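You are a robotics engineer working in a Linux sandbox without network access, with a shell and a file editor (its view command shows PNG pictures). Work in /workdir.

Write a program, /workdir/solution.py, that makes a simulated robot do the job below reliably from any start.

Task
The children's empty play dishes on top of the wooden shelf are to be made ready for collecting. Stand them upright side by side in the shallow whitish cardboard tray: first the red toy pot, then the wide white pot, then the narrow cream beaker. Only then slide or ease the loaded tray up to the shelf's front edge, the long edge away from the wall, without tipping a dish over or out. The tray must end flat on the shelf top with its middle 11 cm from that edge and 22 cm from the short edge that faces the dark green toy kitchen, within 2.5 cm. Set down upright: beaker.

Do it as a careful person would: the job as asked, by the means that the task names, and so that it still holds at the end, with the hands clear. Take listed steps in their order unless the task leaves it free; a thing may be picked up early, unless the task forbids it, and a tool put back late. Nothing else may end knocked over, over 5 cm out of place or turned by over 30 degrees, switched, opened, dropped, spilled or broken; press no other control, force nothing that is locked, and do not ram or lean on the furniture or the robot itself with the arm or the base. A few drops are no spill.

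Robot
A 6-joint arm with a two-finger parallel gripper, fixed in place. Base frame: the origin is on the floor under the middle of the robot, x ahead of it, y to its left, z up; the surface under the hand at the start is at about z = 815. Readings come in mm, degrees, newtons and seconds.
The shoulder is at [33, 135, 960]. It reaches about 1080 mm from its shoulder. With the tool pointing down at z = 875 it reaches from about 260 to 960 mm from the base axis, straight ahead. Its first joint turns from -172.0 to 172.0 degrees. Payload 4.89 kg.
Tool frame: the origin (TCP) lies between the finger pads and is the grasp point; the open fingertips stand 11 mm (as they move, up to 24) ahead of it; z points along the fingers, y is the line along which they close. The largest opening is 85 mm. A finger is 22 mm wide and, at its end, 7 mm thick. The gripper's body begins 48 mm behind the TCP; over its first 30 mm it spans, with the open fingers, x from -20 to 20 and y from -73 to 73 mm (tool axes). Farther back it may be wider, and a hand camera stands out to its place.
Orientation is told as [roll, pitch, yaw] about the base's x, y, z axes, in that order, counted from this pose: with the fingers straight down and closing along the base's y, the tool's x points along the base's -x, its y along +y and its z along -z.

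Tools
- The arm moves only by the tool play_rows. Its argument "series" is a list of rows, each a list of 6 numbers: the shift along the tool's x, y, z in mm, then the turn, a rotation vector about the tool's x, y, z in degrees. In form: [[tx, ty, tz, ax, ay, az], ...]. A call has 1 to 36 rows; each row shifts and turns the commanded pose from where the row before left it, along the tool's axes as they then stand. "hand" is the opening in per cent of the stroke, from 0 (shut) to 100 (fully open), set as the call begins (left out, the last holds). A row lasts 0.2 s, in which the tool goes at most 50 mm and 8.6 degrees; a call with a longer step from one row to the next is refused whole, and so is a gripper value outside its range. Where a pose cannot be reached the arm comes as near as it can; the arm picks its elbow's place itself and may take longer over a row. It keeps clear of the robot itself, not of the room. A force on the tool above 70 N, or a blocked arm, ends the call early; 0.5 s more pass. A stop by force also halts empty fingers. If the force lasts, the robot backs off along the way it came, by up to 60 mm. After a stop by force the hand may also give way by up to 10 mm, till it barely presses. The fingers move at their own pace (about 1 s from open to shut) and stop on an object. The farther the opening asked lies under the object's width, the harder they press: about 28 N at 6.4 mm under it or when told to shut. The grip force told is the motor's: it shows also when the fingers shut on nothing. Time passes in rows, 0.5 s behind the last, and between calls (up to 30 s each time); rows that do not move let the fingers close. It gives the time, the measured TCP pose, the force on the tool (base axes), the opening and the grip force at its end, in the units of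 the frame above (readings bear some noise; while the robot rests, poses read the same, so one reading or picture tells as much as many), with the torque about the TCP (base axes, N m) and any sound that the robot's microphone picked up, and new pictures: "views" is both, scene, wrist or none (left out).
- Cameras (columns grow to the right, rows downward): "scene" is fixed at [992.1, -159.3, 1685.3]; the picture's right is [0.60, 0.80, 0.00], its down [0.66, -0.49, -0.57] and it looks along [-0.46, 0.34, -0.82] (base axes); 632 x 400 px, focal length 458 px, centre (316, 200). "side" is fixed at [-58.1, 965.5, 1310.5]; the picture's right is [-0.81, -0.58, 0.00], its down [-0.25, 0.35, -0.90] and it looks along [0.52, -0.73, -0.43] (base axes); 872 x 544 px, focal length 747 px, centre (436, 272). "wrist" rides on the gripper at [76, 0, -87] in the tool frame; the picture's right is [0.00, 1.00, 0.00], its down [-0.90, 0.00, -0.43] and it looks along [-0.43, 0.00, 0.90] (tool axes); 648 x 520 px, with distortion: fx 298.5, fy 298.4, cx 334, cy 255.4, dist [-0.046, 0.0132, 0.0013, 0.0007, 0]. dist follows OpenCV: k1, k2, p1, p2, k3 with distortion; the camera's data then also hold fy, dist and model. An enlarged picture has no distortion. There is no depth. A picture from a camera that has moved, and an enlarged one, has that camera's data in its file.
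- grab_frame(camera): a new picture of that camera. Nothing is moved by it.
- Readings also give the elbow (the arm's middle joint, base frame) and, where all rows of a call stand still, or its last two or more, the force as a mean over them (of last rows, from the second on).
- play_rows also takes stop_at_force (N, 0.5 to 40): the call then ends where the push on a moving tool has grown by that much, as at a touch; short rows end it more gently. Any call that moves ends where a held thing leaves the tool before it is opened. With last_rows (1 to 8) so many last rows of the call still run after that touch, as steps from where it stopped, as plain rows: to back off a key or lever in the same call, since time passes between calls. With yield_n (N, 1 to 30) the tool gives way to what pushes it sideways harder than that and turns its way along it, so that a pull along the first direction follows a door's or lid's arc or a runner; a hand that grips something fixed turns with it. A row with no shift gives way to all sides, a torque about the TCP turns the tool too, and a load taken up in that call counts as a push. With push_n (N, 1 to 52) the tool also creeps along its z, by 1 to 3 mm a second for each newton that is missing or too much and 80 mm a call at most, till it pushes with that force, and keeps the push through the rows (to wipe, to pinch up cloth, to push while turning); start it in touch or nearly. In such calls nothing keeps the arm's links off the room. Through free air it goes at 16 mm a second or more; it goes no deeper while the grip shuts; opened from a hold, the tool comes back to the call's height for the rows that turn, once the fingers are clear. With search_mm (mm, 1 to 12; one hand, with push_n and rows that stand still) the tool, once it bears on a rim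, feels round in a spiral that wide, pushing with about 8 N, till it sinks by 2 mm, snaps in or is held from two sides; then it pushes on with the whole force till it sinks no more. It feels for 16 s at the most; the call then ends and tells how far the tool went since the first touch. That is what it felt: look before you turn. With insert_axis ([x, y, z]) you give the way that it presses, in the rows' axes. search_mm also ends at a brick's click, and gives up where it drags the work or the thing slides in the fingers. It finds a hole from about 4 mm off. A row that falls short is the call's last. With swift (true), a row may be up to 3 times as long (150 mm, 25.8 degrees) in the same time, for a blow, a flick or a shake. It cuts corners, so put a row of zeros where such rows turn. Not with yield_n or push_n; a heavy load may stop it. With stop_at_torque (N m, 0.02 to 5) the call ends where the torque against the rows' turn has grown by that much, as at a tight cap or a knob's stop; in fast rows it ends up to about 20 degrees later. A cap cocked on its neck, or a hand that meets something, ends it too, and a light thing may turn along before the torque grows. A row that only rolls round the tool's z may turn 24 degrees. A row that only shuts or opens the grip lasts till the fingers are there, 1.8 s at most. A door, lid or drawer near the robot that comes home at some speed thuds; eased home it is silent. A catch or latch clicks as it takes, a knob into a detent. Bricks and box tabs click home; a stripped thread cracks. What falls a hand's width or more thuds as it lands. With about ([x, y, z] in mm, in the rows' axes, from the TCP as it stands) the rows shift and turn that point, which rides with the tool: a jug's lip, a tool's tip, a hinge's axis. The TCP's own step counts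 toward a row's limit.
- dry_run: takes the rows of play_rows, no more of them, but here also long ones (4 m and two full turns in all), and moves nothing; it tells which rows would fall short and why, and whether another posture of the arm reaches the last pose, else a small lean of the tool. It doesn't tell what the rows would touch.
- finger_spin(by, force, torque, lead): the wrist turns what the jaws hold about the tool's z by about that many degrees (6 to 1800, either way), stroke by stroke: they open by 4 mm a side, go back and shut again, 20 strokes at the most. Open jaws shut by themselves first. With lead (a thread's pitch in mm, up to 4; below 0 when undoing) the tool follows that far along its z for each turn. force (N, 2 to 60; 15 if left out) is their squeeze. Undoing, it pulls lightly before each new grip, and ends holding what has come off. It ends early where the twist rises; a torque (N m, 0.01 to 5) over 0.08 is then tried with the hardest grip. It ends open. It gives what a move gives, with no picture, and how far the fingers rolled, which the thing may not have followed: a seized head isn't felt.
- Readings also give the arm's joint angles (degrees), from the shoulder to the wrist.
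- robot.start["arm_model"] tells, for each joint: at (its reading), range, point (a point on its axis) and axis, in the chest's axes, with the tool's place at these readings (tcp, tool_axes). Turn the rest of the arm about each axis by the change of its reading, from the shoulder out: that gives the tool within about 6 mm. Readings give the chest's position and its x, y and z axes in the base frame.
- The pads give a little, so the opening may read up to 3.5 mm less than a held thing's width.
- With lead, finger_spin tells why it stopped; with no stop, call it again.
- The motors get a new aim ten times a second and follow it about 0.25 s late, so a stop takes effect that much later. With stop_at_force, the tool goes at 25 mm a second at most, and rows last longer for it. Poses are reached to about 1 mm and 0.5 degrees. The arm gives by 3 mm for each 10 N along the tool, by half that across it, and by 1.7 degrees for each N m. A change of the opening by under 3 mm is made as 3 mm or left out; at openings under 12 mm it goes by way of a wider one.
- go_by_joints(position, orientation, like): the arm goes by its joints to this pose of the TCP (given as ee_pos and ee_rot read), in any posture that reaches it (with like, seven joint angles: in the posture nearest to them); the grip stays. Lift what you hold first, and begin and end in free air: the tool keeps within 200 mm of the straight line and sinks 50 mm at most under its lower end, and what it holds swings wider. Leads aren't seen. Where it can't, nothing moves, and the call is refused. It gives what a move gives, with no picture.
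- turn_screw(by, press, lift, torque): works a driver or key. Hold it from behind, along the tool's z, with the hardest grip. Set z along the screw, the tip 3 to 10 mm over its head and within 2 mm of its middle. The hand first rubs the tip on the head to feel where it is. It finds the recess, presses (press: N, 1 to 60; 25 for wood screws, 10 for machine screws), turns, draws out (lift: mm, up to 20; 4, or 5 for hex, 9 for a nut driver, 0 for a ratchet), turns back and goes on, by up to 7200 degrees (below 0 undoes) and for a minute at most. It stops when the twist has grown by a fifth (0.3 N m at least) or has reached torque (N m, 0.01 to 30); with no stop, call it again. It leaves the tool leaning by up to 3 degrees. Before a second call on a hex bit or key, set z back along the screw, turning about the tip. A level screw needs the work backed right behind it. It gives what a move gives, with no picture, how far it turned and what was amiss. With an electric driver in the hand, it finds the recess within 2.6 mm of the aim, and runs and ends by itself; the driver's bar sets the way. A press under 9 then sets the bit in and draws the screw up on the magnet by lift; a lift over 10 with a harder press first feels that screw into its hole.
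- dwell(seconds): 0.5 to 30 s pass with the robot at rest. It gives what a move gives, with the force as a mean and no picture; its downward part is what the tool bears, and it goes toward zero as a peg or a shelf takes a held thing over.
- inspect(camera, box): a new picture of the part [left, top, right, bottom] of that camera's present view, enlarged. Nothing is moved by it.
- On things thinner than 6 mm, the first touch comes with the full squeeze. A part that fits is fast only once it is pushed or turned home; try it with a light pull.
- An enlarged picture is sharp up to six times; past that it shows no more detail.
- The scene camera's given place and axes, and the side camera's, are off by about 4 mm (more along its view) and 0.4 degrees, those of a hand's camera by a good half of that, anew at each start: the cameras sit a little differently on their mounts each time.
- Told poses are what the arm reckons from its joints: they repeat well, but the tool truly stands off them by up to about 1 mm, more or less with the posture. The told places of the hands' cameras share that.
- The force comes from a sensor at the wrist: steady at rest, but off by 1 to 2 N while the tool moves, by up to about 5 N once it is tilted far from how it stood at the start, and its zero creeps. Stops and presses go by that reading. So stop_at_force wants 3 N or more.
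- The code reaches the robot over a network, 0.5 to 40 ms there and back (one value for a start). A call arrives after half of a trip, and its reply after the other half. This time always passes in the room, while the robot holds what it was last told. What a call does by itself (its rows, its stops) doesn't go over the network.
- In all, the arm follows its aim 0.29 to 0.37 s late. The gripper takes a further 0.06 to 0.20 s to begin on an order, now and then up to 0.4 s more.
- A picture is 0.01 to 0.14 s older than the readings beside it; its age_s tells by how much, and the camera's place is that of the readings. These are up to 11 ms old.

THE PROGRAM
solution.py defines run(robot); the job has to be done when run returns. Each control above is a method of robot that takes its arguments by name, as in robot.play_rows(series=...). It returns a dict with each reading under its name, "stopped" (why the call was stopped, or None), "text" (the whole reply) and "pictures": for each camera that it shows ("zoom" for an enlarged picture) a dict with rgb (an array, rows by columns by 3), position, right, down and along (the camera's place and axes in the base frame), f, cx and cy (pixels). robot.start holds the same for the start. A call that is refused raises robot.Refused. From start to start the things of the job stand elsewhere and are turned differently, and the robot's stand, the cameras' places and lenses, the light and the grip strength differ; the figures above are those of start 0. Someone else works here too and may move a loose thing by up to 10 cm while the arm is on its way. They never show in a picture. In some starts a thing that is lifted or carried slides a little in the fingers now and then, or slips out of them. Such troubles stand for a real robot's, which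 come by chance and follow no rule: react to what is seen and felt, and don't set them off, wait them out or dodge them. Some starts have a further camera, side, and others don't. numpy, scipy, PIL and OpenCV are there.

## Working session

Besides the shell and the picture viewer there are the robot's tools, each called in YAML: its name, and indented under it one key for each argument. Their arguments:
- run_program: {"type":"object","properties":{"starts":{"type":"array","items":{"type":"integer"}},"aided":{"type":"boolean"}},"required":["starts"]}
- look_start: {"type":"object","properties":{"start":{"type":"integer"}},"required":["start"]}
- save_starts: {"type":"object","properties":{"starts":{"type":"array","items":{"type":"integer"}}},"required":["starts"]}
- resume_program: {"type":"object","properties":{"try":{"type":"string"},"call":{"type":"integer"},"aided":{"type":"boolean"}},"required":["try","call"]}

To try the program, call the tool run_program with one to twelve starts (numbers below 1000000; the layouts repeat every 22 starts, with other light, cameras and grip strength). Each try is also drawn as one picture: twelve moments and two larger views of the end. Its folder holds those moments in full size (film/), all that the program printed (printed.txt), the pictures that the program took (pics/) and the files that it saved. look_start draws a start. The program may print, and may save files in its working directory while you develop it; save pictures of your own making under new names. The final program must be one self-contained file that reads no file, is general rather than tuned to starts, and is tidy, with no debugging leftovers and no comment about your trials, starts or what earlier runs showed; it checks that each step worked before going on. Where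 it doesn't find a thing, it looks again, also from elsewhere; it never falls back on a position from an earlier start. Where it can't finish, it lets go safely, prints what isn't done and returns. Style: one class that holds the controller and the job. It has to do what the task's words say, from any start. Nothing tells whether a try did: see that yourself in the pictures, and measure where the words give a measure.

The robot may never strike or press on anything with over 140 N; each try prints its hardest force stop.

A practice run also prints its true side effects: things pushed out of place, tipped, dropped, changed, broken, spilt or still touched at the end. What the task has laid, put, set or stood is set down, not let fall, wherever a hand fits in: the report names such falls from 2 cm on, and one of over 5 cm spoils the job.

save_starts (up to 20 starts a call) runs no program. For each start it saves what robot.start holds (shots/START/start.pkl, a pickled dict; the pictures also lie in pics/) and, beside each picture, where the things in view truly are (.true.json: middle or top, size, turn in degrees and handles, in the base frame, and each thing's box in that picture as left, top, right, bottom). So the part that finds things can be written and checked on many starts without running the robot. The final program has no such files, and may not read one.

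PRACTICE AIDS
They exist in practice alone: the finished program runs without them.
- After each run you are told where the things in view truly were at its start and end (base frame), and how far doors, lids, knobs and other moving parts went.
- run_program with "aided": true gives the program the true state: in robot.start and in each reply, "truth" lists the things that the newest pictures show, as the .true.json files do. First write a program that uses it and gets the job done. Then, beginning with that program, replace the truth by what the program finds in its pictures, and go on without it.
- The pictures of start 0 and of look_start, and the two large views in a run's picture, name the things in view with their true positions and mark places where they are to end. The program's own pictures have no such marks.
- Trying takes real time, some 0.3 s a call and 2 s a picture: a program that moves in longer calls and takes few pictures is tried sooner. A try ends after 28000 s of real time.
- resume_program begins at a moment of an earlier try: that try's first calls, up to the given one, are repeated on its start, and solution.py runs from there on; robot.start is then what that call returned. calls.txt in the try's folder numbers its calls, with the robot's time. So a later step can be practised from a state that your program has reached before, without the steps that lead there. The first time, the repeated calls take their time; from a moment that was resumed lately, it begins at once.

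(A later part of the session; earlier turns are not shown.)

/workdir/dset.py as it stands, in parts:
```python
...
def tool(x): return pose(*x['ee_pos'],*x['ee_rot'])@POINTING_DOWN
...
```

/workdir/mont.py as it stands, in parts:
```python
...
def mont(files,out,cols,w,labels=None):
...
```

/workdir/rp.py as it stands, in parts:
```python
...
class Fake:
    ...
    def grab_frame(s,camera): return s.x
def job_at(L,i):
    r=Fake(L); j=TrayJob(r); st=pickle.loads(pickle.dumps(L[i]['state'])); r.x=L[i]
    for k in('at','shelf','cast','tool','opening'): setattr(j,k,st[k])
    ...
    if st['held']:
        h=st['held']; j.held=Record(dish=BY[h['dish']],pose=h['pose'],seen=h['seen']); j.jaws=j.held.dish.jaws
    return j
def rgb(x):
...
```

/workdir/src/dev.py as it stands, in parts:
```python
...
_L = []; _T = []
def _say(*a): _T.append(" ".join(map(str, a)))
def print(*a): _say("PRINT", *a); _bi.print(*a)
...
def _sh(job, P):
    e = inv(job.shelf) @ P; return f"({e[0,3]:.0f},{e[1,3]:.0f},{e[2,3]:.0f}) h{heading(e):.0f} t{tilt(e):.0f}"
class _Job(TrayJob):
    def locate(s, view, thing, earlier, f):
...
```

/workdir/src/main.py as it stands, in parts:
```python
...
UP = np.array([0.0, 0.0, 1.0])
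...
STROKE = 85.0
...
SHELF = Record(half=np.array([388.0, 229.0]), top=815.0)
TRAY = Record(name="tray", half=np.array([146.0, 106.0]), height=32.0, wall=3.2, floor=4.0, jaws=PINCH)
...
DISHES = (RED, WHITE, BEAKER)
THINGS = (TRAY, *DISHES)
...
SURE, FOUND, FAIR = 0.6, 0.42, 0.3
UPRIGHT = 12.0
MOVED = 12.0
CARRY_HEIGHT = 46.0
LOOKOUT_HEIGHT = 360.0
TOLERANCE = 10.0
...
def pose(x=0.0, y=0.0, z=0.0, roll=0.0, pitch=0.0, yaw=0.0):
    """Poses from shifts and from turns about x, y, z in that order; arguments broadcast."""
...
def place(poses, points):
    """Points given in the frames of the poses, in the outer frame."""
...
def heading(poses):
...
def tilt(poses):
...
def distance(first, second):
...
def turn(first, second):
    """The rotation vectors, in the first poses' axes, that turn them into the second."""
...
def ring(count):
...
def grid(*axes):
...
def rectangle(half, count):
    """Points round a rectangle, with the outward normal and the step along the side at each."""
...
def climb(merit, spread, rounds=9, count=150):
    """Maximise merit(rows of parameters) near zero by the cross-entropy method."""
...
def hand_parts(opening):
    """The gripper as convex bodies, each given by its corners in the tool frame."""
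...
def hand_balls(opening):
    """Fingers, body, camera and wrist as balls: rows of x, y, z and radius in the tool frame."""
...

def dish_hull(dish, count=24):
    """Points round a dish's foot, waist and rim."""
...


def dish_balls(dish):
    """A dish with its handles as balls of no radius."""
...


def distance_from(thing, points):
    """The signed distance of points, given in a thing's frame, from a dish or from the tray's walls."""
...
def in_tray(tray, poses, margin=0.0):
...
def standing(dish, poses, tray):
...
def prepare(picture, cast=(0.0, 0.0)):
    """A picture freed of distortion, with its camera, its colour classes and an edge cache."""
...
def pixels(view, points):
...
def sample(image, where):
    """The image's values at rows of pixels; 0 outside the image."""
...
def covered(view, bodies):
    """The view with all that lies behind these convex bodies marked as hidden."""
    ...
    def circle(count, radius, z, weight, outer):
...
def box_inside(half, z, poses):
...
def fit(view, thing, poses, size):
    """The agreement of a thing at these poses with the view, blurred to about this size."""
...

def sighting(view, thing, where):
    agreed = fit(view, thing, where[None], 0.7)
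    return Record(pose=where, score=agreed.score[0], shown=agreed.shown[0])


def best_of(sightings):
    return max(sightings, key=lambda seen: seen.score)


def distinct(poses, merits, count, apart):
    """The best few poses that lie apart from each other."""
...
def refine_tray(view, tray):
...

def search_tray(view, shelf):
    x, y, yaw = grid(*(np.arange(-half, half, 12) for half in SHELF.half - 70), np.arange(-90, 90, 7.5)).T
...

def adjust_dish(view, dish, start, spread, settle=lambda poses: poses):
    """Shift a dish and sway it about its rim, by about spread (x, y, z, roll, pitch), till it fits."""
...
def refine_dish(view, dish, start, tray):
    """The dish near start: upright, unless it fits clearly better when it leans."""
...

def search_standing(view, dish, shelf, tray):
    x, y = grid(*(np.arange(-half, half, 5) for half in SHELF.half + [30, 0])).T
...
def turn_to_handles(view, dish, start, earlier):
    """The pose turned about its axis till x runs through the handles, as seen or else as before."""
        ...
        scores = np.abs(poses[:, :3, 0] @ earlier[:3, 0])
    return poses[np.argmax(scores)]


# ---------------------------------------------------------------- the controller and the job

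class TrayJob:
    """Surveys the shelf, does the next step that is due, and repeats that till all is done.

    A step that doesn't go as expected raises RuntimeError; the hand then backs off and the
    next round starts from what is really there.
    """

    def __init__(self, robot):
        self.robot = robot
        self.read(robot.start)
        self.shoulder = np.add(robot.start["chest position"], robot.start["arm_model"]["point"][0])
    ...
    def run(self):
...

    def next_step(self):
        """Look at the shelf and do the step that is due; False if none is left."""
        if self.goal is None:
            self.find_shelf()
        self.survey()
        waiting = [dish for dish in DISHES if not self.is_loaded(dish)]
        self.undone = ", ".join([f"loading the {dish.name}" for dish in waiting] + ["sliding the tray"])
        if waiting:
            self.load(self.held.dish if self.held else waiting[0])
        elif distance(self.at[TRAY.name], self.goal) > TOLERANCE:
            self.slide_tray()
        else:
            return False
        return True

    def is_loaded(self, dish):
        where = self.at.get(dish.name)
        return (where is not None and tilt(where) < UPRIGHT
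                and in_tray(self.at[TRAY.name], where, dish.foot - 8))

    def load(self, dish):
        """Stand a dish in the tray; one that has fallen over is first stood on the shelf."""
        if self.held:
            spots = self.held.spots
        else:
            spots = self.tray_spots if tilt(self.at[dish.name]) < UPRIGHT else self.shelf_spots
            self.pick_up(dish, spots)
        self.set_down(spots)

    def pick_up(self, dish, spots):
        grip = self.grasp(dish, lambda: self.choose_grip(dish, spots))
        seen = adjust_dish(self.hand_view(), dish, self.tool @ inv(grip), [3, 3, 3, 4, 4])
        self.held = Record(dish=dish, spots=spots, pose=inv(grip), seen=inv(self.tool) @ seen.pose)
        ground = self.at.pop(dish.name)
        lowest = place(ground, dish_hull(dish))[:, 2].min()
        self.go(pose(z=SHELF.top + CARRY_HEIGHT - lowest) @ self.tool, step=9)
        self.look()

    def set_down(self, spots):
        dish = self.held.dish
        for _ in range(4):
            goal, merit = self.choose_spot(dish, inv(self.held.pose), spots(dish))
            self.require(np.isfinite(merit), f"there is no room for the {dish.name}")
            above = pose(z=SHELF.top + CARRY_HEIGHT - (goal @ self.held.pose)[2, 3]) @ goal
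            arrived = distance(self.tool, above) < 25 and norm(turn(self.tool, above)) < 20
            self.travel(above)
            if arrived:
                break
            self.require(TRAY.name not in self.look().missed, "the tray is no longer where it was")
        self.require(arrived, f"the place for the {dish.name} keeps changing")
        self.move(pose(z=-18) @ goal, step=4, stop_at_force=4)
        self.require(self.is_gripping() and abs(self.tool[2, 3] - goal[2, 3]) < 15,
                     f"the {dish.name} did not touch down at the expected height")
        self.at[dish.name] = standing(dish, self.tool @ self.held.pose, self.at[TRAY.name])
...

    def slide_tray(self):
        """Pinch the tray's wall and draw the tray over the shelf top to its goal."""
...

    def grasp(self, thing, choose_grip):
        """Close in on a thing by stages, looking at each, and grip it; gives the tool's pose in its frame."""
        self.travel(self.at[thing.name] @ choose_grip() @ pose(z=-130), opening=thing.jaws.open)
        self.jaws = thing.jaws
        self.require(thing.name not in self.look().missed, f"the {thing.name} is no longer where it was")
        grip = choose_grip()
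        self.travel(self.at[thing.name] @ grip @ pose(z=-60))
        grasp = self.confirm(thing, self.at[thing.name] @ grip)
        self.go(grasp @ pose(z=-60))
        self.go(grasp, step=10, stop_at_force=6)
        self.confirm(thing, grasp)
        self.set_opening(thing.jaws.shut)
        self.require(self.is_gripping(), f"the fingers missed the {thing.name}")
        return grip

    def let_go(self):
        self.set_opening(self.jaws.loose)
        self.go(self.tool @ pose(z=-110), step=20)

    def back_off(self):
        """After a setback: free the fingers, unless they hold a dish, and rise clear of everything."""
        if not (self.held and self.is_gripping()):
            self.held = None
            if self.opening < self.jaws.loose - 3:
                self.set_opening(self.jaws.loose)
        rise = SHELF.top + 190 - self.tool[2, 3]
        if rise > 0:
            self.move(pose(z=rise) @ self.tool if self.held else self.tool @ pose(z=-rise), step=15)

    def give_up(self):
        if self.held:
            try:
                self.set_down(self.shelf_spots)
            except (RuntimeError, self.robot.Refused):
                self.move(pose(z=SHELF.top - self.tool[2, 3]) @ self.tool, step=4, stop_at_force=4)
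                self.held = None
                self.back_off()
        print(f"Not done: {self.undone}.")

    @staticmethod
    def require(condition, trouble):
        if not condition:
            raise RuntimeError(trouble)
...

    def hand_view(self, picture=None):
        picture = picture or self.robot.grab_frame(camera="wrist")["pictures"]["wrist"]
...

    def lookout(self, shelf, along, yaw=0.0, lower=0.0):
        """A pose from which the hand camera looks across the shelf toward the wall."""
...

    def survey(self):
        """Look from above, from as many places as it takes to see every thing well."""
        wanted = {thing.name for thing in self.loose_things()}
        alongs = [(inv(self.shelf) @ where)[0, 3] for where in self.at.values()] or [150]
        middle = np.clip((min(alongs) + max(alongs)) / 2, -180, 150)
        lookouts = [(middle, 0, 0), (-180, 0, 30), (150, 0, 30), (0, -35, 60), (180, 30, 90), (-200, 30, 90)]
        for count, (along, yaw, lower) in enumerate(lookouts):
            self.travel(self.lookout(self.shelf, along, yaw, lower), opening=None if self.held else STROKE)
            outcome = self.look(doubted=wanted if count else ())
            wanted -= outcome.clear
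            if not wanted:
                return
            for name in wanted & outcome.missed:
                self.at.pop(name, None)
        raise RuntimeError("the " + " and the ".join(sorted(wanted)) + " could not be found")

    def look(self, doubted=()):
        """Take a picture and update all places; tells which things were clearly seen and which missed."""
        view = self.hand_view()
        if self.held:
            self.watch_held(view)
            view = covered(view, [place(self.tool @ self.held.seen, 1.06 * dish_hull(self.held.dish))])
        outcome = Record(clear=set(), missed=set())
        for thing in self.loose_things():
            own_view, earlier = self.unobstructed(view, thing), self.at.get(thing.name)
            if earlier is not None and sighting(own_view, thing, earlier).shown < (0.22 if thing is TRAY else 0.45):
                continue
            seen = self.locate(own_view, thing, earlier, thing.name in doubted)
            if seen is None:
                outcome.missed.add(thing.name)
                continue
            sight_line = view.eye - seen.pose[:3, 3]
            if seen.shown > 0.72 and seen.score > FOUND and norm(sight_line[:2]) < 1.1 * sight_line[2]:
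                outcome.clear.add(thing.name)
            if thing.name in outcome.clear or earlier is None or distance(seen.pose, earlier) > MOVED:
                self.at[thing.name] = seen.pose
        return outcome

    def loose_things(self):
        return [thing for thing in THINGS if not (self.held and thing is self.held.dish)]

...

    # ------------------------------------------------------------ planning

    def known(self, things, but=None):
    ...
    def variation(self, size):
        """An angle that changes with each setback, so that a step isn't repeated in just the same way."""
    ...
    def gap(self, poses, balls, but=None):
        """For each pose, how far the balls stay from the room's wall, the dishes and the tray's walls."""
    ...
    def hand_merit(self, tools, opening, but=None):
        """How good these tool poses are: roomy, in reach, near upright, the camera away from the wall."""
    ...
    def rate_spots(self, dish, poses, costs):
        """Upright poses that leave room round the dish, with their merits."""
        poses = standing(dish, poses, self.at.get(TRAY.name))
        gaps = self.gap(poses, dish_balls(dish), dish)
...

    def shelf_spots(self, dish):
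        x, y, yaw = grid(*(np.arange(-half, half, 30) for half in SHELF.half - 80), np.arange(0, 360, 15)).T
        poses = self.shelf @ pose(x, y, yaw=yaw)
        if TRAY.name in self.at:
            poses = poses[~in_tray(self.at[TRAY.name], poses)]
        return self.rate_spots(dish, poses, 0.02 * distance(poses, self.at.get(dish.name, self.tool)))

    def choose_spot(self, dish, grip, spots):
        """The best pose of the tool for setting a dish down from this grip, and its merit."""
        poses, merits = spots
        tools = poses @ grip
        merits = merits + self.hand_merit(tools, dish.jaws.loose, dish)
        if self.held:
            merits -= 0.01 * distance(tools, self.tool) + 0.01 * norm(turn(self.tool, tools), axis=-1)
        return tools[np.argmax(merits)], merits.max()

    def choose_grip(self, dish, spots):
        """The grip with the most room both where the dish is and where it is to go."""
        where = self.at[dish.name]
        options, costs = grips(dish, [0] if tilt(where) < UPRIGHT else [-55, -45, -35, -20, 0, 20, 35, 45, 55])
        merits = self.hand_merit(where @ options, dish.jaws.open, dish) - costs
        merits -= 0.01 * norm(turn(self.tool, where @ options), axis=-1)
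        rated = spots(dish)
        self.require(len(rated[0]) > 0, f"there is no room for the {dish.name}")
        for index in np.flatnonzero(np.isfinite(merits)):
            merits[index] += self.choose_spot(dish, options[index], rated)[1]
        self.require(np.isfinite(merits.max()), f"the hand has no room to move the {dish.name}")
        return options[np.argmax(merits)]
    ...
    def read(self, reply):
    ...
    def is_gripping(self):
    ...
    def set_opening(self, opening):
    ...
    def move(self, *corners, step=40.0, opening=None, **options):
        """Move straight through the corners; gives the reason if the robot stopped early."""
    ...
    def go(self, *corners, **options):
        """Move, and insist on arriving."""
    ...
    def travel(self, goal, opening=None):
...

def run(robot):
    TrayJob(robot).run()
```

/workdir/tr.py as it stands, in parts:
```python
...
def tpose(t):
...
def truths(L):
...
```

```bash
cd /workdir; python - <<'E'
s=open('src/main.py').read()
def sub(a,b,new,incl=False):
    global s
    i=s.index(a); j=s.index(b,i); s=s[:i]+new+s[j:]
def rep(a,b):
    global s
    assert s.count(a)==1,(a,s.count(a)); s=s.replace(a,b)

sub("def dish_hull(","def dish_balls(",'''def dish_hull(dish, margin=0.0):
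    """Points round a dish's foot, waist and rim."""
    return np.vstack([ring(24) * (dish.foot + share * (dish.rim - dish.foot) + margin) + share * dish.height * UP
                      for share in (0.0, 0.5, 1.0)])


''')
sub("def sighting(","def best_of(",'''def sighting(view, thing, where):
    """A pose with its score; it is clear if the thing is seen almost whole and not too much aslant."""
    agreed, sight_line = fit(view, thing, where[None], 0.7), view.eye - where[:3, 3]
    return Record(pose=where, score=agreed.score[0],
                  clear=agreed.shown[0] > 0.72 and norm(sight_line[:2]) < 1.1 * sight_line[2])


''')
sub("def search_tray(","def adjust_dish(",'''def tray_mismatch(view, tray, shelf):
    """At how many points wood shows just inside the tray's outline, or something pale just outside it."""
    inner = pixels(view, place(tray, rectangle(TRAY.half - MOVED, 30)[0]))
    around = rectangle(TRAY.half + MOVED + 2, 30)[0]
    rays = place(tray, np.vstack([around, around + TRAY.height * UP])) - view.eye
    ground = view.eye + rays * (SHELF.top - view.eye[2]) / rays[:, 2:]
    on_shelf = (np.abs(place(inv(shelf), ground)[:, :2]) < SHELF.half - MOVED).all(1)
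    box = grid([-1, 1], [-1, 1], [0, 1]) * [*(TRAY.half + MOVED - 2), TRAY.height]
    beside = covered(view, [place(tray, box)]).free
    wood = sample(view.colours["wood"] * view.free, inner) > 0.7
    pale = sample(view.colours["pale"] * beside, pixels(view, ground)) > 0.7
    return wood.sum() + (pale & on_shelf).sum()


def find_tray(view, shelf, earlier):
    """The tray's best sighting, near its earlier place or anywhere on the shelf."""
    x, y, yaw = grid(*(np.arange(-half, half, 12) for half in SHELF.half - 70), np.arange(-90, 90, 7.5)).T
    poses = shelf @ pose(x, y, yaw=yaw)
    where = pixels(view, box_inside(TRAY.half, TRAY.height, poses))
    wood, pale = (sample(view.colours[name] * view.free, where).mean(1) for name in ("wood", "pale"))
    poses = poses[np.argsort(3 * wood - pale)[:2500]]
    starts = distinct(poses, fit(view, TRAY, poses, 5.0).score, 3, 15) + ([] if earlier is None else [earlier])
    seen = best_of(refine_tray(view, start) for start in starts)
    seen.clear = seen.clear and tray_mismatch(view, seen.pose, shelf) < MISMATCH
    return seen


''')
rep('''    return poses[np.argmax(scores)]

''','''    return poses[np.argmax(scores)]


def find_dish(view, dish, shelf, tray, earlier, may_have_fallen):
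    """A dish's best sighting: near its earlier place, else standing or lying anywhere on the shelf."""
    seen = None if earlier is None else refine_dish(view, dish, earlier, tray)
    for search in (search_standing, search_fallen) if may_have_fallen else (search_standing,):
        if seen is None or seen.score < SURE:
            other = search(view, dish, shelf, tray)
            seen = other if seen is None or other.score > seen.score + 0.05 else seen
    if dish.handles:
        seen.pose = turn_to_handles(view, dish, seen.pose, earlier)
    return seen

''')
rep("MOVED = 12.0\n","MOVED = 12.0\nMISMATCH = 7\n")

sub("    def next_step(self):","    def is_loaded(",'''    def next_step(self):
        """Look at the shelf and do the step that is due; False if none is left."""
        if self.goal is None:
            self.find_shelf()
        if self.held:
            self.set_down(self.shelf_spots)
        self.survey()
        waiting = [dish for dish in DISHES if not self.is_loaded(dish)]
        self.undone = ", ".join([f"loading the {dish.name}" for dish in waiting] + ["sliding the tray"])
        if waiting:
            self.load(waiting[0])
        elif distance(self.at[TRAY.name], self.goal) > TOLERANCE:
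            self.slide_tray()
        else:
            return False
        return True

''')
sub("    def is_loaded(","    def slide_tray(",'''    def is_loaded(self, dish):
        where = self.at[dish.name]
        return tilt(where) < UPRIGHT and in_tray(self.at[TRAY.name], where, dish.foot - 8)

    def load(self, dish):
        """Stand a dish in the tray; one that has fallen over is first stood on the shelf."""
        into_tray = tilt(self.at[dish.name]) < UPRIGHT
        spots = self.tray_spots if into_tray else self.shelf_spots
        grip = self.grasp(dish, lambda: self.choose_grip(dish, spots))
        seen = adjust_dish(self.hand_view(), dish, self.tool @ inv(grip), [3, 3, 3, 4, 4])
        self.held = Record(dish=dish, pose=inv(grip), seen=inv(self.tool) @ seen.pose)
        del self.at[dish.name]
        self.go(self.at_carry_height(self.tool), step=9)
        self.watch_held()
        self.set_down(spots, into_tray)

    def set_down(self, spots, into_tray=False):
        """Carry the held dish low to the best of the spots, lower it till it touches, and let go."""
        dish = self.held.dish
        self.travel(self.at_carry_height(self.choose_landing(spots)))
        view = self.watch_held()
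        if into_tray:
            self.confirm(TRAY, view)
        landing = self.choose_landing(spots)
        self.travel(self.at_carry_height(landing))
        self.move(pose(z=-18) @ landing, step=4, stop_at_force=4)
        self.require(self.is_gripping(), f"the {dish.name} slipped out of the fingers")
        self.require(abs(self.tool[2, 3] - landing[2, 3]) < 15, f"the {dish.name} touched down at a wrong height")
        self.at[dish.name] = standing(dish, self.tool @ self.held.pose, self.at[TRAY.name])
        self.held = None
        self.let_go()

    def at_carry_height(self, tool):
        """The tool's pose raised or lowered till the held dish just clears the tray's wall."""
        lowest = place(tool @ self.held.pose, dish_hull(self.held.dish))[:, 2].min()
        return pose(z=SHELF.top + CARRY_HEIGHT - lowest) @ tool

''')
sub("    def grasp(self","    def let_go(",'''    def grasp(self, thing, choose_grip):
        """Close in on a thing by stages, looking at each, and grip it; gives the tool's pose in its frame."""
        self.travel(self.at[thing.name] @ choose_grip() @ pose(z=-130), opening=thing.jaws.open)
        self.jaws = thing.jaws
        view = self.hand_view()
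        self.update(view, DISHES)
        self.confirm(thing, view)
        grip = choose_grip()
        self.travel(self.at[thing.name] @ grip @ pose(z=-38))
        grasp = self.confirm(thing, self.hand_view()) @ self.at[thing.name] @ grip
        self.go(grasp @ pose(z=-36), grasp, step=10, stop_at_force=6)
        self.confirm(thing, self.hand_view())
        self.set_opening(thing.jaws.shut)
        self.require(self.is_gripping(), f"the fingers missed the {thing.name}")
        return grip

''')
sub("    def back_off(","    @staticmethod",'''    def back_off(self):
        """After a setback: keep a held dish low; otherwise loosen the fingers and rise clear."""
        if self.held and self.is_gripping():
            self.move(self.at_carry_height(self.tool), step=9)
            return
        self.held = None
        if self.opening < self.jaws.loose - 3:
            self.set_opening(self.jaws.loose)
        rise = SHELF.top + 190 - self.tool[2, 3]
        if rise > 0:
            self.move(self.tool @ pose(z=-rise), step=15)

    def give_up(self):
        if self.held:
            try:
                self.set_down(self.shelf_spots)
            except (RuntimeError, self.robot.Refused):
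                self.move(pose(z=-2 * CARRY_HEIGHT) @ self.tool, step=4, stop_at_force=4)
                self.held = None
                self.back_off()
        print(f"Not done: {self.undone}.")

''')
sub("    def hand_view(","    def lookout(",'''    def hand_view(self):
        """A new picture from the hand camera, without what the hand itself hides."""
        view = prepare(self.robot.grab_frame(camera="wrist")["pictures"]["wrist"], self.cast)
        return covered(view, [place(self.tool, part) for part in hand_parts(self.opening)])

''')
sub("    def survey(","    # ------------------------------------------------------------ planning",'''    def survey(self):
        """Look from above, from as many places as it takes to see every thing clearly."""
        alongs = [(inv(self.shelf) @ where)[0, 3] for where in self.at.values()] or [150]
        middle = np.clip((min(alongs) + max(alongs)) / 2, -180, 150)
        lookouts = [(middle, 0, 0), (-180, 0, 30), (150, 0, 30), (0, -35, 60), (180, 30, 90), (-200, 30, 90)]
        wanted = THINGS
        for count, (along, yaw, lower) in enumerate(lookouts):
            self.travel(self.lookout(self.shelf, along, yaw, lower), opening=STROKE)
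            wanted = self.update(self.hand_view(), wanted, thorough=count > 0)
            if not wanted:
                return
        raise RuntimeError("could not find the " + " and the ".join(thing.name for thing in wanted))

    def update(self, view, things, thorough=False):
        """Renew the places of the things that the view shows clearly; gives the other things."""
        unseen = []
        for thing in things:
            own_view, earlier = self.unobstructed(view, thing), self.at.get(thing.name)
            seen = None
            if thorough or earlier is None or sighting(own_view, thing, earlier).clear:
                seen = (find_tray(own_view, self.shelf, earlier) if thing is TRAY else
                        find_dish(own_view, thing, self.shelf, self.at.get(TRAY.name), earlier, thorough))
            if seen and seen.clear and seen.score > FOUND:
                self.at[thing.name] = seen.pose
            else:
                unseen.append(thing)
        return unseen

    def unobstructed(self, view, thing):
        """The view without what the dishes in front of a thing hide."""
        own = self.at.get(thing.name)
        limit = np.inf if thing is TRAY or own is None else norm(own[:2, 3] - view.eye[:2])
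        return covered(view, [place(where, dish_hull(dish, 4)) for dish, where in self.known(DISHES, thing)
                              if norm(where[:2, 3] - view.eye[:2]) < limit])

    def confirm(self, thing, view):
        """Check that a thing is still in its place; gives the slight shift with which a dish is seen."""
        view, earlier = self.unobstructed(view, thing), self.at[thing.name]
        if thing is TRAY:
            self.require(tray_mismatch(view, earlier, self.shelf) < MISMATCH, "the tray has moved")
            return np.eye(4)
        seen = refine_dish(view, thing, earlier, self.at[TRAY.name])
        shift = ((seen.pose - earlier) @ pose(z=thing.height))[:3, 3]
        self.require(seen.score > FAIR and norm(shift) < MOVED, f"the {thing.name} has moved")
        return pose(*shift)

    def watch_held(self):
        """Check that the dish is still held and follow it if it has slid; gives the view round it."""
        held, view = self.held, self.hand_view()
        self.require(self.is_gripping(), f"the {held.dish.name} slipped out of the fingers")
        near, far = (adjust_dish(view, held.dish, self.tool @ held.seen, spread)
                     for spread in ([1, 1, 3, 2, 2], [4, 4, 8, 12, 12]))
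        seen = far if far.score > near.score + 0.05 else near
        now, hull = inv(self.tool) @ seen.pose, dish_hull(held.dish)
        if seen.score > FOUND and np.abs(place(now, hull) - place(held.seen, hull)).max() > 5:
            held.pose, held.seen = now @ inv(held.seen) @ held.pose, now
        return covered(view, [place(self.tool @ held.seen, dish_hull(held.dish, 4))])

''')
sub("    def shelf_spots(","    def choose_grip(",'''    def shelf_spots(self, dish):
        """Free spots on the shelf, near the dish and well away from the tray."""
        x, y, yaw = grid(*(np.arange(-half, half, 30) for half in SHELF.half - 80), np.arange(0, 360, 15)).T
        tray, poses = self.at[TRAY.name], self.shelf @ pose(x, y, yaw=yaw)
        poses = poses[~in_tray(tray, poses)]
        from_tray = distance_from(TRAY, place(inv(tray), poses[:, :3, 3])) - dish.rim
        way = distance(poses, self.at.get(dish.name, self.tool))
        return self.rate_spots(dish, poses, 0.03 * np.abs(way - 90 - self.variation(90))
                               - 0.08 * np.minimum(from_tray, 100))

    def landings(self, dish, grip, rated_spots):
        """The tool's poses for setting a dish down on these spots from this grip, and their merits."""
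        poses, merits = rated_spots
        self.require(len(poses) > 0, f"there is no room for the {dish.name}")
        return poses @ grip, merits + self.hand_merit(poses @ grip, dish.jaws.loose, dish)

    def choose_landing(self, spots):
        dish = self.held.dish
        tools, merits = self.landings(dish, inv(self.held.pose), spots(dish))
        merits -= 0.01 * (distance(tools, self.tool) + norm(turn(self.tool, tools), axis=-1))
        self.require(np.isfinite(merits.max()), f"the hand has no room to set the {dish.name} down")
        return tools[np.argmax(merits)]

''')
rep('''        rated = spots(dish)
        self.require(len(rated[0]) > 0, f"there is no room for the {dish.name}")
        for index in np.flatnonzero(np.isfinite(merits)):
            merits[index] += self.choose_spot(dish, options[index], rated)[1]
''','''        rated_spots = spots(dish)
        for index in np.flatnonzero(np.isfinite(merits)):
            merits[index] += self.landings(dish, options[index], rated_spots)[1].max()
''')
rep("poses = standing(dish, poses, self.at.get(TRAY.name))","poses = standing(dish, poses, self.at[TRAY.name])")
open('src/main.py','w').write(s)

d=open('src/dev.py').read()
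i=d.index("class _Job"); j=d.index("def run(robot)")
d=d[:i]+'''_J = []
def _wrap(name):
    f = globals()[name]
    def g(*a):
        r = f(*a); s = _J[0]; thing = TRAY if name == "find_tray" else a[1]; earlier = a[2] if thing is TRAY else a[4]
        _L[-1].setdefault("seen", {})[thing.name] = dict(vars(r))
        _say("     ", thing.name, _sh(s, r.pose) + f" score {r.score:.2f} clear {int(r.clear)}" + (f" d {distance(r.pose, earlier):.0f}" if earlier is not None else ""))
        return r
    globals()[name] = g
_wrap("find_tray"); _wrap("find_dish")
class _Job(TrayJob):
    def hand_view(s):
        _J[:] = [s]
        v = super().hand_view()
        _L[-1]["state"] = _pk.loads(_pk.dumps(dict(at=s.at, shelf=s.shelf, cast=s.cast, tool=s.tool, opening=s.opening, held=s.held and dict(dish=s.held.dish.name, pose=s.held.pose, seen=s.held.seen))))
        return v
    def confirm(s, thing, view):
        v = s.unobstructed(view, thing); e = s.at[thing.name]
        if thing is TRAY: _say("      confirm tray", tray_mismatch(v, e, s.shelf))
        else:
            r = refine_dish(v, thing, e, s.at["tray"]); _say("      confirm", thing.name, f"score {r.score:.2f} d {distance(r.pose, e):.1f} t {tilt(r.pose):.0f}")
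        return super().confirm(thing, view)
    def watch_held(s):
        a = s.held.pose; v = super().watch_held()
        if a is not s.held.pose: _say("      SLID", (s.held.pose - a)[:3, 3], norm(turn(a, s.held.pose)).round(1))
        return v
    def find_shelf(s):
        super().find_shelf(); _say("shelf", s.shelf[:3, 3], heading(s.shelf), "goal", s.goal[:3, 3], "cast", s.cast * 100)
    def route(s, g):
        r = super().route(g)
        if len(r) > 1: _say("   route", len(r))
        return r
    def choose_landing(s, sp):
        r = super().choose_landing(sp)
        e = inv(s.at["tray"]) @ r @ s.held.pose; _say("   spot", e[:3, 3], round(float(heading(e))), "gap", s.gap(r[None], hand_balls(s.held.dish.jaws.loose))[0].round(1))
        return r
'''+d[j:]
open('src/dev.py','w').write(d)
E
cat src/main.py src/dev.py > solution.py; python -c "import solution"
cat > t7.py <<'E'
from tr import *
from multiprocessing import Pool
cv2.setNumThreads(1)
def work(d):
    L=pickle.load(open(d+'/log.pkl','rb')); T=truths(L); out=[]; inh=[]; rng=np.random.default_rng(1); first=None
    for i,x in enumerate(L[:120]):
        if 'state' not in x or x['state']['shelf'] is None or 'tray' not in T[i]: continue
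        j=job_at(L,i); v=j.hand_view(); z=j.tool[2,3]-815
        if j.held:
            D=j.held.dish; a=j.held.seen; near,far=(adjust_dish(v,D,j.tool@a,sp) for sp in([1,1,3,2,2],[4,4,8,12,12]))
            tc=place(inv(j.tool),np.array([T[i][D.name]['centre']]))[0]-(j.held.pose@pose(z=D.height/2))[:3,3]
            for r in(near,far): r.c=((inv(j.tool)@r.pose-a)@pose(z=D.height/2))[:3,3]; r.t=norm(turn(a,inv(j.tool)@r.pose))
            if z<150: inh.append((d[-2:],i,D.name[:3],tc,T[i][D.name]['tilt'],near.c,near.t,near.score,far.c,far.t,far.score))
            v=covered(v,[place(j.tool@a,dish_hull(D,4))])
        TT=tpose(T[i]['tray']); v=j.unobstructed(v,TRAY); sh=fit(v,TRAY,TT[None],.7).shown[0]
        over=in_tray(TT,j.tool,-10)
        if not over and z<300: continue
        row=[z,bool(j.held),sh,max(tray_mismatch(v,TT@pose(*rng.normal(0,2.5,2),yaw=rng.normal(0,.5)),j.shelf) for _ in range(3))]
        for r in(20,40,80): row.append(np.mean([tray_mismatch(v,TT@pose(r*np.cos(a),r*np.sin(a)),j.shelf)>=MISMATCH for a in np.arange(8)*np.pi/4]))
        out.append((d,i,row))
    return out,inh
if __name__=='__main__':
    with Pool(2) as p: RR=p.map(work,sorted(glob.glob(sys.argv[1])))
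    R=sum((r for r,_ in RR),[]); A=np.array([r[2] for r in R])
    for name,m in(('survey',(A[:,0]>300)&(A[:,1]==0)),('held',(A[:,0]<150)&(A[:,1]==1)),('hover',(A[:,0]>150)&(A[:,0]<200)&(A[:,1]==0)),('near',(A[:,0]>60)&(A[:,0]<150)&(A[:,1]==0)),('down',(A[:,0]<60))):
        print(name,m.sum(),'true mismatch',np.percentile(A[m,3],[50,90,100]),'detected',A[m,4:].mean(0))
    print([(r[0],r[1],r[2][3]) for r in R if r[2][3]>=5])
    for r in sum((r for _,r in RR),[]):
        if np.abs(r[5]).max()>3 or np.abs(r[3]).max()>4.5 or r[6]>4 or r[10]>r[7]+.05: print(*[np.round(a,2) if not isinstance(a,str) else a for a in r])
E
export OMP_NUM_THREADS=1 OPENBLAS_NUM_THREADS=1; time python t7.py 'runs/007*'
```

```text
survey 83 true mismatch [0. 0. 7.] detected [0.88 1.   1.  ]
held 32 true mismatch [0.  1.9 6. ] detected [0.65 0.89 0.91]
hover 19 true mismatch [0.  0.2 1. ] detected [0.59 0.94 0.95]
near 19 true mismatch [0.  2.2 6. ] detected [0.59 0.76 0.92]
down 15 true mismatch [ 4.  11.2 15. ] detected [0.69 0.77 0.93]
[('runs/007_start21', 90, np.int64(7)), ('runs/007_start22', 70, np.int64(8)), ('runs/007_start23', 78, np.int64(12)), ('runs/007_start23', 88, np.int64(9)), ('runs/007_start24', 71, np.int64(10)), ('runs/007_start28', 75, np.int64(6)), ('runs/007_start29', 72, np.int64(9)), ('runs/007_start30', 76, np.int64(6)), ('runs/007_start30', 79, np.int64(15)), ('runs/007_start32', 79, np.int64(5))]
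21 20 red [-0.14 -1.73  2.04] 0 [ 0.37 -0.72  3.26] 2.7 0.71 [ 0.4  -0.72  3.27] 2.65 0.71
21 22 red [ 0.05 -1.13  1.65] 0 [ 0.36 -0.38  3.1 ] 2.08 0.71 [ 0.41 -0.28  2.96] 2.1 0.71
24 20 red [ 0.64 -1.42 -0.46] 0 [ 0.17  0.56 -0.22] 0.95 0.61 [ 1.06  4.44 -4.99] 3.46 0.68
24 22 red [-0.49 -6.73  4.86] 3 [-1.07  0.24 -0.59] 0.21 0.69 [-0.99  0.43 -0.63] 0.18 0.69
26 31 red [-0.45 -1.34  4.73] 0 [ 0.49 -3.83  8.55] 3.84 0.71 [ 0.39 -3.13  7.91] 2.47 0.71
28 22 red [-0.57 -1.84  0.42] 0 [-1.53 -2.75  4.52] 1.12 0.7 [-0.92 -1.09  1.27] 1.18 0.72
29 22 red [-0.4  -2.03 -0.33] 0 [-0.7  -4.03  5.59] 3.28 0.64 [ 0.17 -1.21  1.88] 1.55 0.65
32 20 red [1.64 1.35 7.63] 8 [0.32 2.46 9.54] 2.88 0.58 [0.07 2.81 6.49] 9.81 0.65
32 22 red [ 0.62 -4.14 -2.21] 10 [ 0.07 -3.56 -2.85] 9.25 0.68 [ 0.1  -3.65 -2.62] 9.36 0.68
real	0m36.404s
user	1m4.320s
sys	0m1.089s
```

```bash
cd /workdir; export OMP_NUM_THREADS=1 OPENBLAS_NUM_THREADS=1; cat > t8.py <<'E'
from tr import *
ims=[]
for d,i in(('23',78),('30',79),('21',90)):
    L=pickle.load(open(f'runs/007_start{d}/log.pkl','rb')); T=truths(L); j=job_at(L,i); view=j.unobstructed(j.hand_view(),TRAY); tray=tpose(T[i]['tray']); shelf=j.shelf
    inner = pixels(view, place(tray, rectangle(TRAY.half - MOVED, 30)[0]))
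    around = rectangle(TRAY.half + MOVED + 2, 30)[0]
    rays = place(tray, np.vstack([around, around + TRAY.height * UP])) - view.eye
    ground = view.eye + rays * (SHELF.top - view.eye[2]) / rays[:, 2:]
    on_shelf = (np.abs(place(inv(shelf), ground)[:, :2]) < SHELF.half - MOVED).all(1)
    box = grid([-1, 1], [-1, 1], [0, 1]) * [*(TRAY.half + MOVED - 2), TRAY.height]
    beside = covered(view, [place(tray, box)]).free
    wood = sample(view.colours["wood"] * view.free, inner) > 0.7
    pale = sample(view.colours["pale"] * beside, pixels(view, ground)) > 0.7
    im=rgb(L[i]); im[view.free<.5]//=2
    for q in inner[wood]: cv2.circle(im,tuple(q.astype(int).tolist()),4,(0,0,255),-1)
    for q in pixels(view,ground)[pale&on_shelf]: cv2.circle(im,tuple(q.astype(int).tolist()),4,(0,255,0),-1)
    ims.append(im)
mont(ims,'/tmp/a.png',3,640)
E
python t8.py
cat > t9.py <<'E'
from tr import *
from multiprocessing import Pool
cv2.setNumThreads(1)
def work(d):
    L=pickle.load(open(d+'/log.pkl','rb')); T=truths(L); out=[]; first=None
    for i,x in enumerate(L[:120]):
        if 'state' not in x or x['state']['shelf'] is None: continue
        j=job_at(L,i)
        if not j.held: first=None; last=i; continue
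        v=j.hand_view(); D=j.held.dish
        tc=place(inv(j.tool),np.array([T[i][D.name]['centre']]))[0]
        if first is None: first=j.held.seen; nominal=j.held.pose
        sl=np.eye(4)
        for size,sp in((3.0,[4,7,10]),(0.7,[1.5,1.5,2])):
            f=lambda r: pose(x=r[...,0],z=r[...,1],pitch=r[...,2])@sl
            sl=f(climb(lambda r: fit(v,D,j.tool@f(r)@first,size).score,sp))
        P=j.tool@sl@nominal
        out.append((d[-2:],i,D.name[:3],*(place(sl@nominal,UP[None]*D.height/2)[0]-tc),tilt(P),T[i][D.name]['tilt'],sighting(v,D,j.tool@sl@first).score,sl[0,3],sl[2,3],turn(np.eye(4),sl)[1]))
    return out
if __name__=='__main__':
    with Pool(2) as p: R=sum(p.map(work,sorted(glob.glob(sys.argv[1]))),[])
    for n in('red','whi','cre'):
        A=np.array([r[3:] for r in R if r[2]==n]); A[:,3]-=A[:,4]; print(n,len(A)); print(np.percentile(A,[0,5,50,95,100],axis=0))
E
python t9.py 'runs/007*'
```

```text
red 89
[[ -8.73 -11.16  -1.82  -7.7    0.     0.31  -2.42  -0.71 -21.49]
 [ -1.88   1.1   -0.95  -0.66   0.     0.62  -1.86  -0.23  -1.83]
 [ -0.69   1.69   1.64   0.18   5.     0.68  -1.07   1.88   0.45]
 [  0.71   2.24   3.16   1.58   6.     0.73   0.79  19.04   1.58]
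 [  1.36   2.59  25.2    2.7   26.     0.76   1.08  65.01   2.31]]
whi 21
[[-5.34 -2.04 -2.29 -0.71  0.    0.38 -5.59 -2.04 -0.4 ]
 [-3.96 -1.7  -0.86 -0.59  0.    0.46 -4.78 -0.22 -0.23]
 [ 0.02  1.31  0.22  0.3   0.    0.77 -0.08  0.31  0.22]
 [ 0.39  1.91 11.2   2.2   1.    0.87  0.24 12.89  2.4 ]
 [ 0.5   2.14 14.55  2.26  1.    0.88  0.49 15.73  2.43]]
cre 21
[[-5.2  -0.55 -0.58 -0.57  0.    0.49 -8.03 -0.45 -0.54]
 [-5.18 -0.55 -0.56 -0.55  0.    0.6  -6.72  0.02 -0.28]
 [-2.52 -0.02 10.23  2.07  0.    0.71 -4.73 10.66  2.31]
 [ 3.2   0.68 14.56  3.51  1.    0.78  0.13 14.9   3.41]
 [ 3.76  1.05 16.39  4.03  1.    0.8   0.2  16.47  4.32]]
```

View /tmp/a.png

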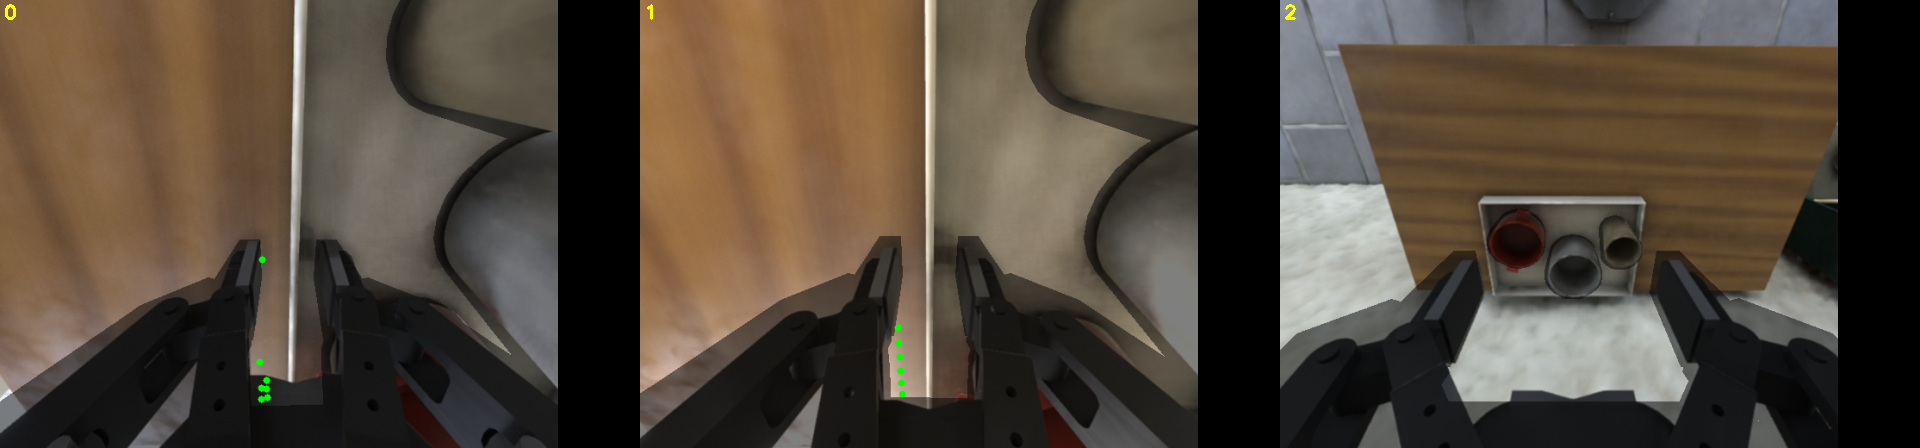

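```bash
cd /workdir; export OMP_NUM_THREADS=1 OPENBLAS_NUM_THREADS=1; python - <<'E'
s=open('src/main.py').read()
def sub(a,b,new,incl=False):
    global s
    i=s.index(a); j=s.index(b,i); s=s[:i]+new+s[j:]
def rep(a,b):
    global s
    assert s.count(a)==1,(a,s.count(a)); s=s.replace(a,b)
sub("def tray_mismatch(","def find_tray(",'''def tray_mismatch(view, tray, shelf):
    """At how many points wood shows just inside the tray's outline, or something pale just outside it."""
    def count(colour, free, points):
        rays = points - view.eye
        ground = view.eye + rays * (SHELF.top - view.eye[2]) / rays[:, 2:]
        on_shelf = (np.abs(place(inv(shelf), ground)[:, :2]) < SHELF.half - MOVED).all(1)
        steep = norm(rays[:, :2], axis=1) < -1.3 * rays[:, 2]
        shown = view.colours[colour] * cv2.erode(free, np.ones((9, 9), np.uint8))
        return np.sum(on_shelf & steep & (sample(shown, pixels(view, points)) > 0.7))

    inside, around = (rectangle(TRAY.half + margin, 36)[0] for margin in (-MOVED, MOVED + 4))
    box = grid([-1, 1], [-1, 1], [0, 1]) * [*(TRAY.half + MOVED - 4), TRAY.height]
    return (count("wood", view.free, place(tray, inside))
            + count("pale", covered(view, [place(tray, box)]).free,
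                    place(tray, np.vstack([around, around + TRAY.height * UP]))))


''')
rep('''def search_standing(''','''def find_slide(view, dish, tool, gripped):
    """How a dish, first seen at gripped in the tool frame, has since slid and swung between the pads."""
    def slides(rows):
        return pose(x=rows[..., 0], z=rows[..., 1], pitch=rows[..., 2])

    def merit(rows, size):
        return fit(view, dish, tool @ slides(rows) @ gripped, size).score - 0.003 * norm(rows, axis=-1)

    rows = grid(np.arange(-8, 9, 2), np.arange(-8, 26, 2), np.arange(-28, 29, 4))
    start = rows[np.argmax(merit(rows, 0.7))]
    return slides(start + climb(lambda offsets: merit(start + offsets, 0.7), [1, 1, 2]))


def search_standing(''')
sub("    def watch_held(","    # ------------------------------------------------------------ planning",'''    def watch_held(self):
        """Check that the dish is still held and follow it if it has slid; gives the view round it."""
        held, view = self.held, self.hand_view()
        self.require(self.is_gripping(), f"the {held.dish.name} slipped out of the fingers")
        slide = find_slide(view, held.dish, self.tool, held.seen)
        if sighting(view, held.dish, self.tool @ slide @ held.seen).score > FOUND:
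            held.pose = slide @ held.gripped
        return covered(view, [place(self.tool @ slide @ held.seen, dish_hull(held.dish, 4))])

''')
rep("self.held = Record(dish=dish, pose=inv(grip), seen=inv(self.tool) @ seen.pose)","self.held = Record(dish=dish, gripped=inv(grip), pose=inv(grip), seen=inv(self.tool) @ seen.pose)")
open('src/main.py','w').write(s)
d=open('src/dev.py').read()
d=d.replace("if a is not s.held.pose:","if distance(a, s.held.pose) > 2.5 or norm(turn(a, s.held.pose)) > 3:").replace("seen=s.held.seen)","seen=s.held.seen, gripped=s.held.gripped)")
open('src/dev.py','w').write(d)
t=open('t9.py').read()
i=t.index("        sl=np.eye(4)"); j=t.index("        P=j.tool")
open('t9.py','w').write(t[:i]+"        sl=find_slide(v,D,j.tool,first)\n"+t[j:])
r=open('rp.py').read().replace("seen=h['seen'])","seen=h['seen'],gripped=h.get('gripped',h['pose']))"); open('rp.py','w').write(r)
E
python t9.py 'runs/007*'; python t7.py 'runs/007*' | head -6
```

```text
red 89
[[ -2.19 -11.16 -13.55 -18.58   0.     0.13  -1.85  -0.71  -5.2 ]
 [ -1.85   1.1   -1.08  -0.66   0.     0.62  -1.78  -0.09  -1.77]
 [ -0.59   1.69   1.23   0.15   5.     0.68  -0.87   1.74   0.32]
 [  0.82   2.24   2.81   1.05   6.     0.73   0.87  18.93   1.55]
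 [  3.65   2.59   5.78   2.57  26.     0.76   3.73  24.51   2.17]]
whi 21
[[-0.86 -2.04 -2.26 -0.68  0.    0.58 -0.89 -2.02 -0.7 ]
 [-0.79 -1.7  -0.87 -0.6   0.    0.62 -0.49 -0.24 -0.61]
 [ 0.03  1.31 -0.05  0.25  0.    0.77 -0.09  0.2   0.07]
 [ 0.44  1.91  0.86  0.7   1.    0.87  0.27  1.05  0.34]
 [ 0.53  2.14  1.12  0.98  1.    0.88  0.5   1.96  0.59]]
cre 21
[[-0.35 -0.55 -1.14 -0.85  0.    0.66 -0.67 -0.38 -0.29]
 [-0.25 -0.55 -0.94 -0.83  0.    0.66 -0.53 -0.14 -0.22]
 [ 0.5  -0.02 -0.07  0.26  0.    0.75 -0.24  0.36  0.1 ]
 [ 3.52  0.68  0.44  0.48  1.    0.82  0.2   0.96  0.56]
 [ 3.9   1.05  0.96  0.85  1.    0.83  0.22  0.96  0.75]]
survey 83 true mismatch [0. 0. 2.] detected [0.55 0.92 0.92]
held 32 true mismatch [0.  1.9 5. ] detected [0.56 0.9  0.9 ]
hover 19 true mismatch [0. 0. 0.] detected [0.45 0.92 0.98]
near 19 true mismatch [0. 0. 7.] detected [0.47 0.75 0.83]
down 15 true mismatch [0.  2.6 4. ] detected [0.51 0.75 0.85]
[('runs/007_start28', 75, np.int64(5)), ('runs/007_start30', 76, np.int64(7))]
```

```bash
cd /workdir; python - <<'E'
s=open('src/main.py').read()
a='''            self.require(tray_mismatch(view, earlier, self.shelf) < MISMATCH, "the tray has moved")
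'''
assert a in s
s=s.replace(a,'''            allowed = MISMATCH + 3 * self.setbacks
            self.require(tray_mismatch(view, earlier, self.shelf) < allowed, "the tray has moved")
''').replace("MISMATCH = 7","MISMATCH = 8")
open('src/main.py','w').write(s)
E
cat src/main.py src/dev.py > solution.py; python -c "import solution"
cat > res.py <<'E'
# summary of aided dev runs from their logs
from tr import *
for d in sorted(sum((glob.glob(a) for a in sys.argv[1:]),[]),key=lambda d:(d[:8],int(d.split('start')[1]))):
    L=pickle.load(open(d+'/log.pkl','rb')); T=truths(L)[-1]; txt=pickle.load(open(d+'/text.pkl','rb'))
    S=[tpose(t) for x in L for t in x.get('truth') or [] if 'top' in t and 'shelf' in t['name']][0]
    TT=tpose(T['tray']); e=inv(S)@TT; o=f"{d[5:]} tray {e[0,3]+168:.0f},{e[1,3]+119:.0f} {heading(e):.0f}°"
    for D in DISHES: p=inv(TT)@tpose(T[D.name]); o+=f" | {p[0,3]:.0f},{p[1,3]:.0f},{p[2,3]:.0f} t{T[D.name]['tilt']}"
    gaps=[float(l.split()[-1]) for l in txt.split('\n') if l.startswith('   spot')]
    cs=[float(l.split('score')[1].split()[0]) for l in txt.split('\n') if 'confirm' in l and 'score' in l]
    tm=[int(l.split()[-1]) for l in txt.split('\n') if 'confirm tray' in l]
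    print(o,'gap',min(gaps),'conf',sorted(cs)[:2],'mism',max(tm),'calls',len(L),txt.split('\n')[-1][:7])
E
```

```text
(no output)
```

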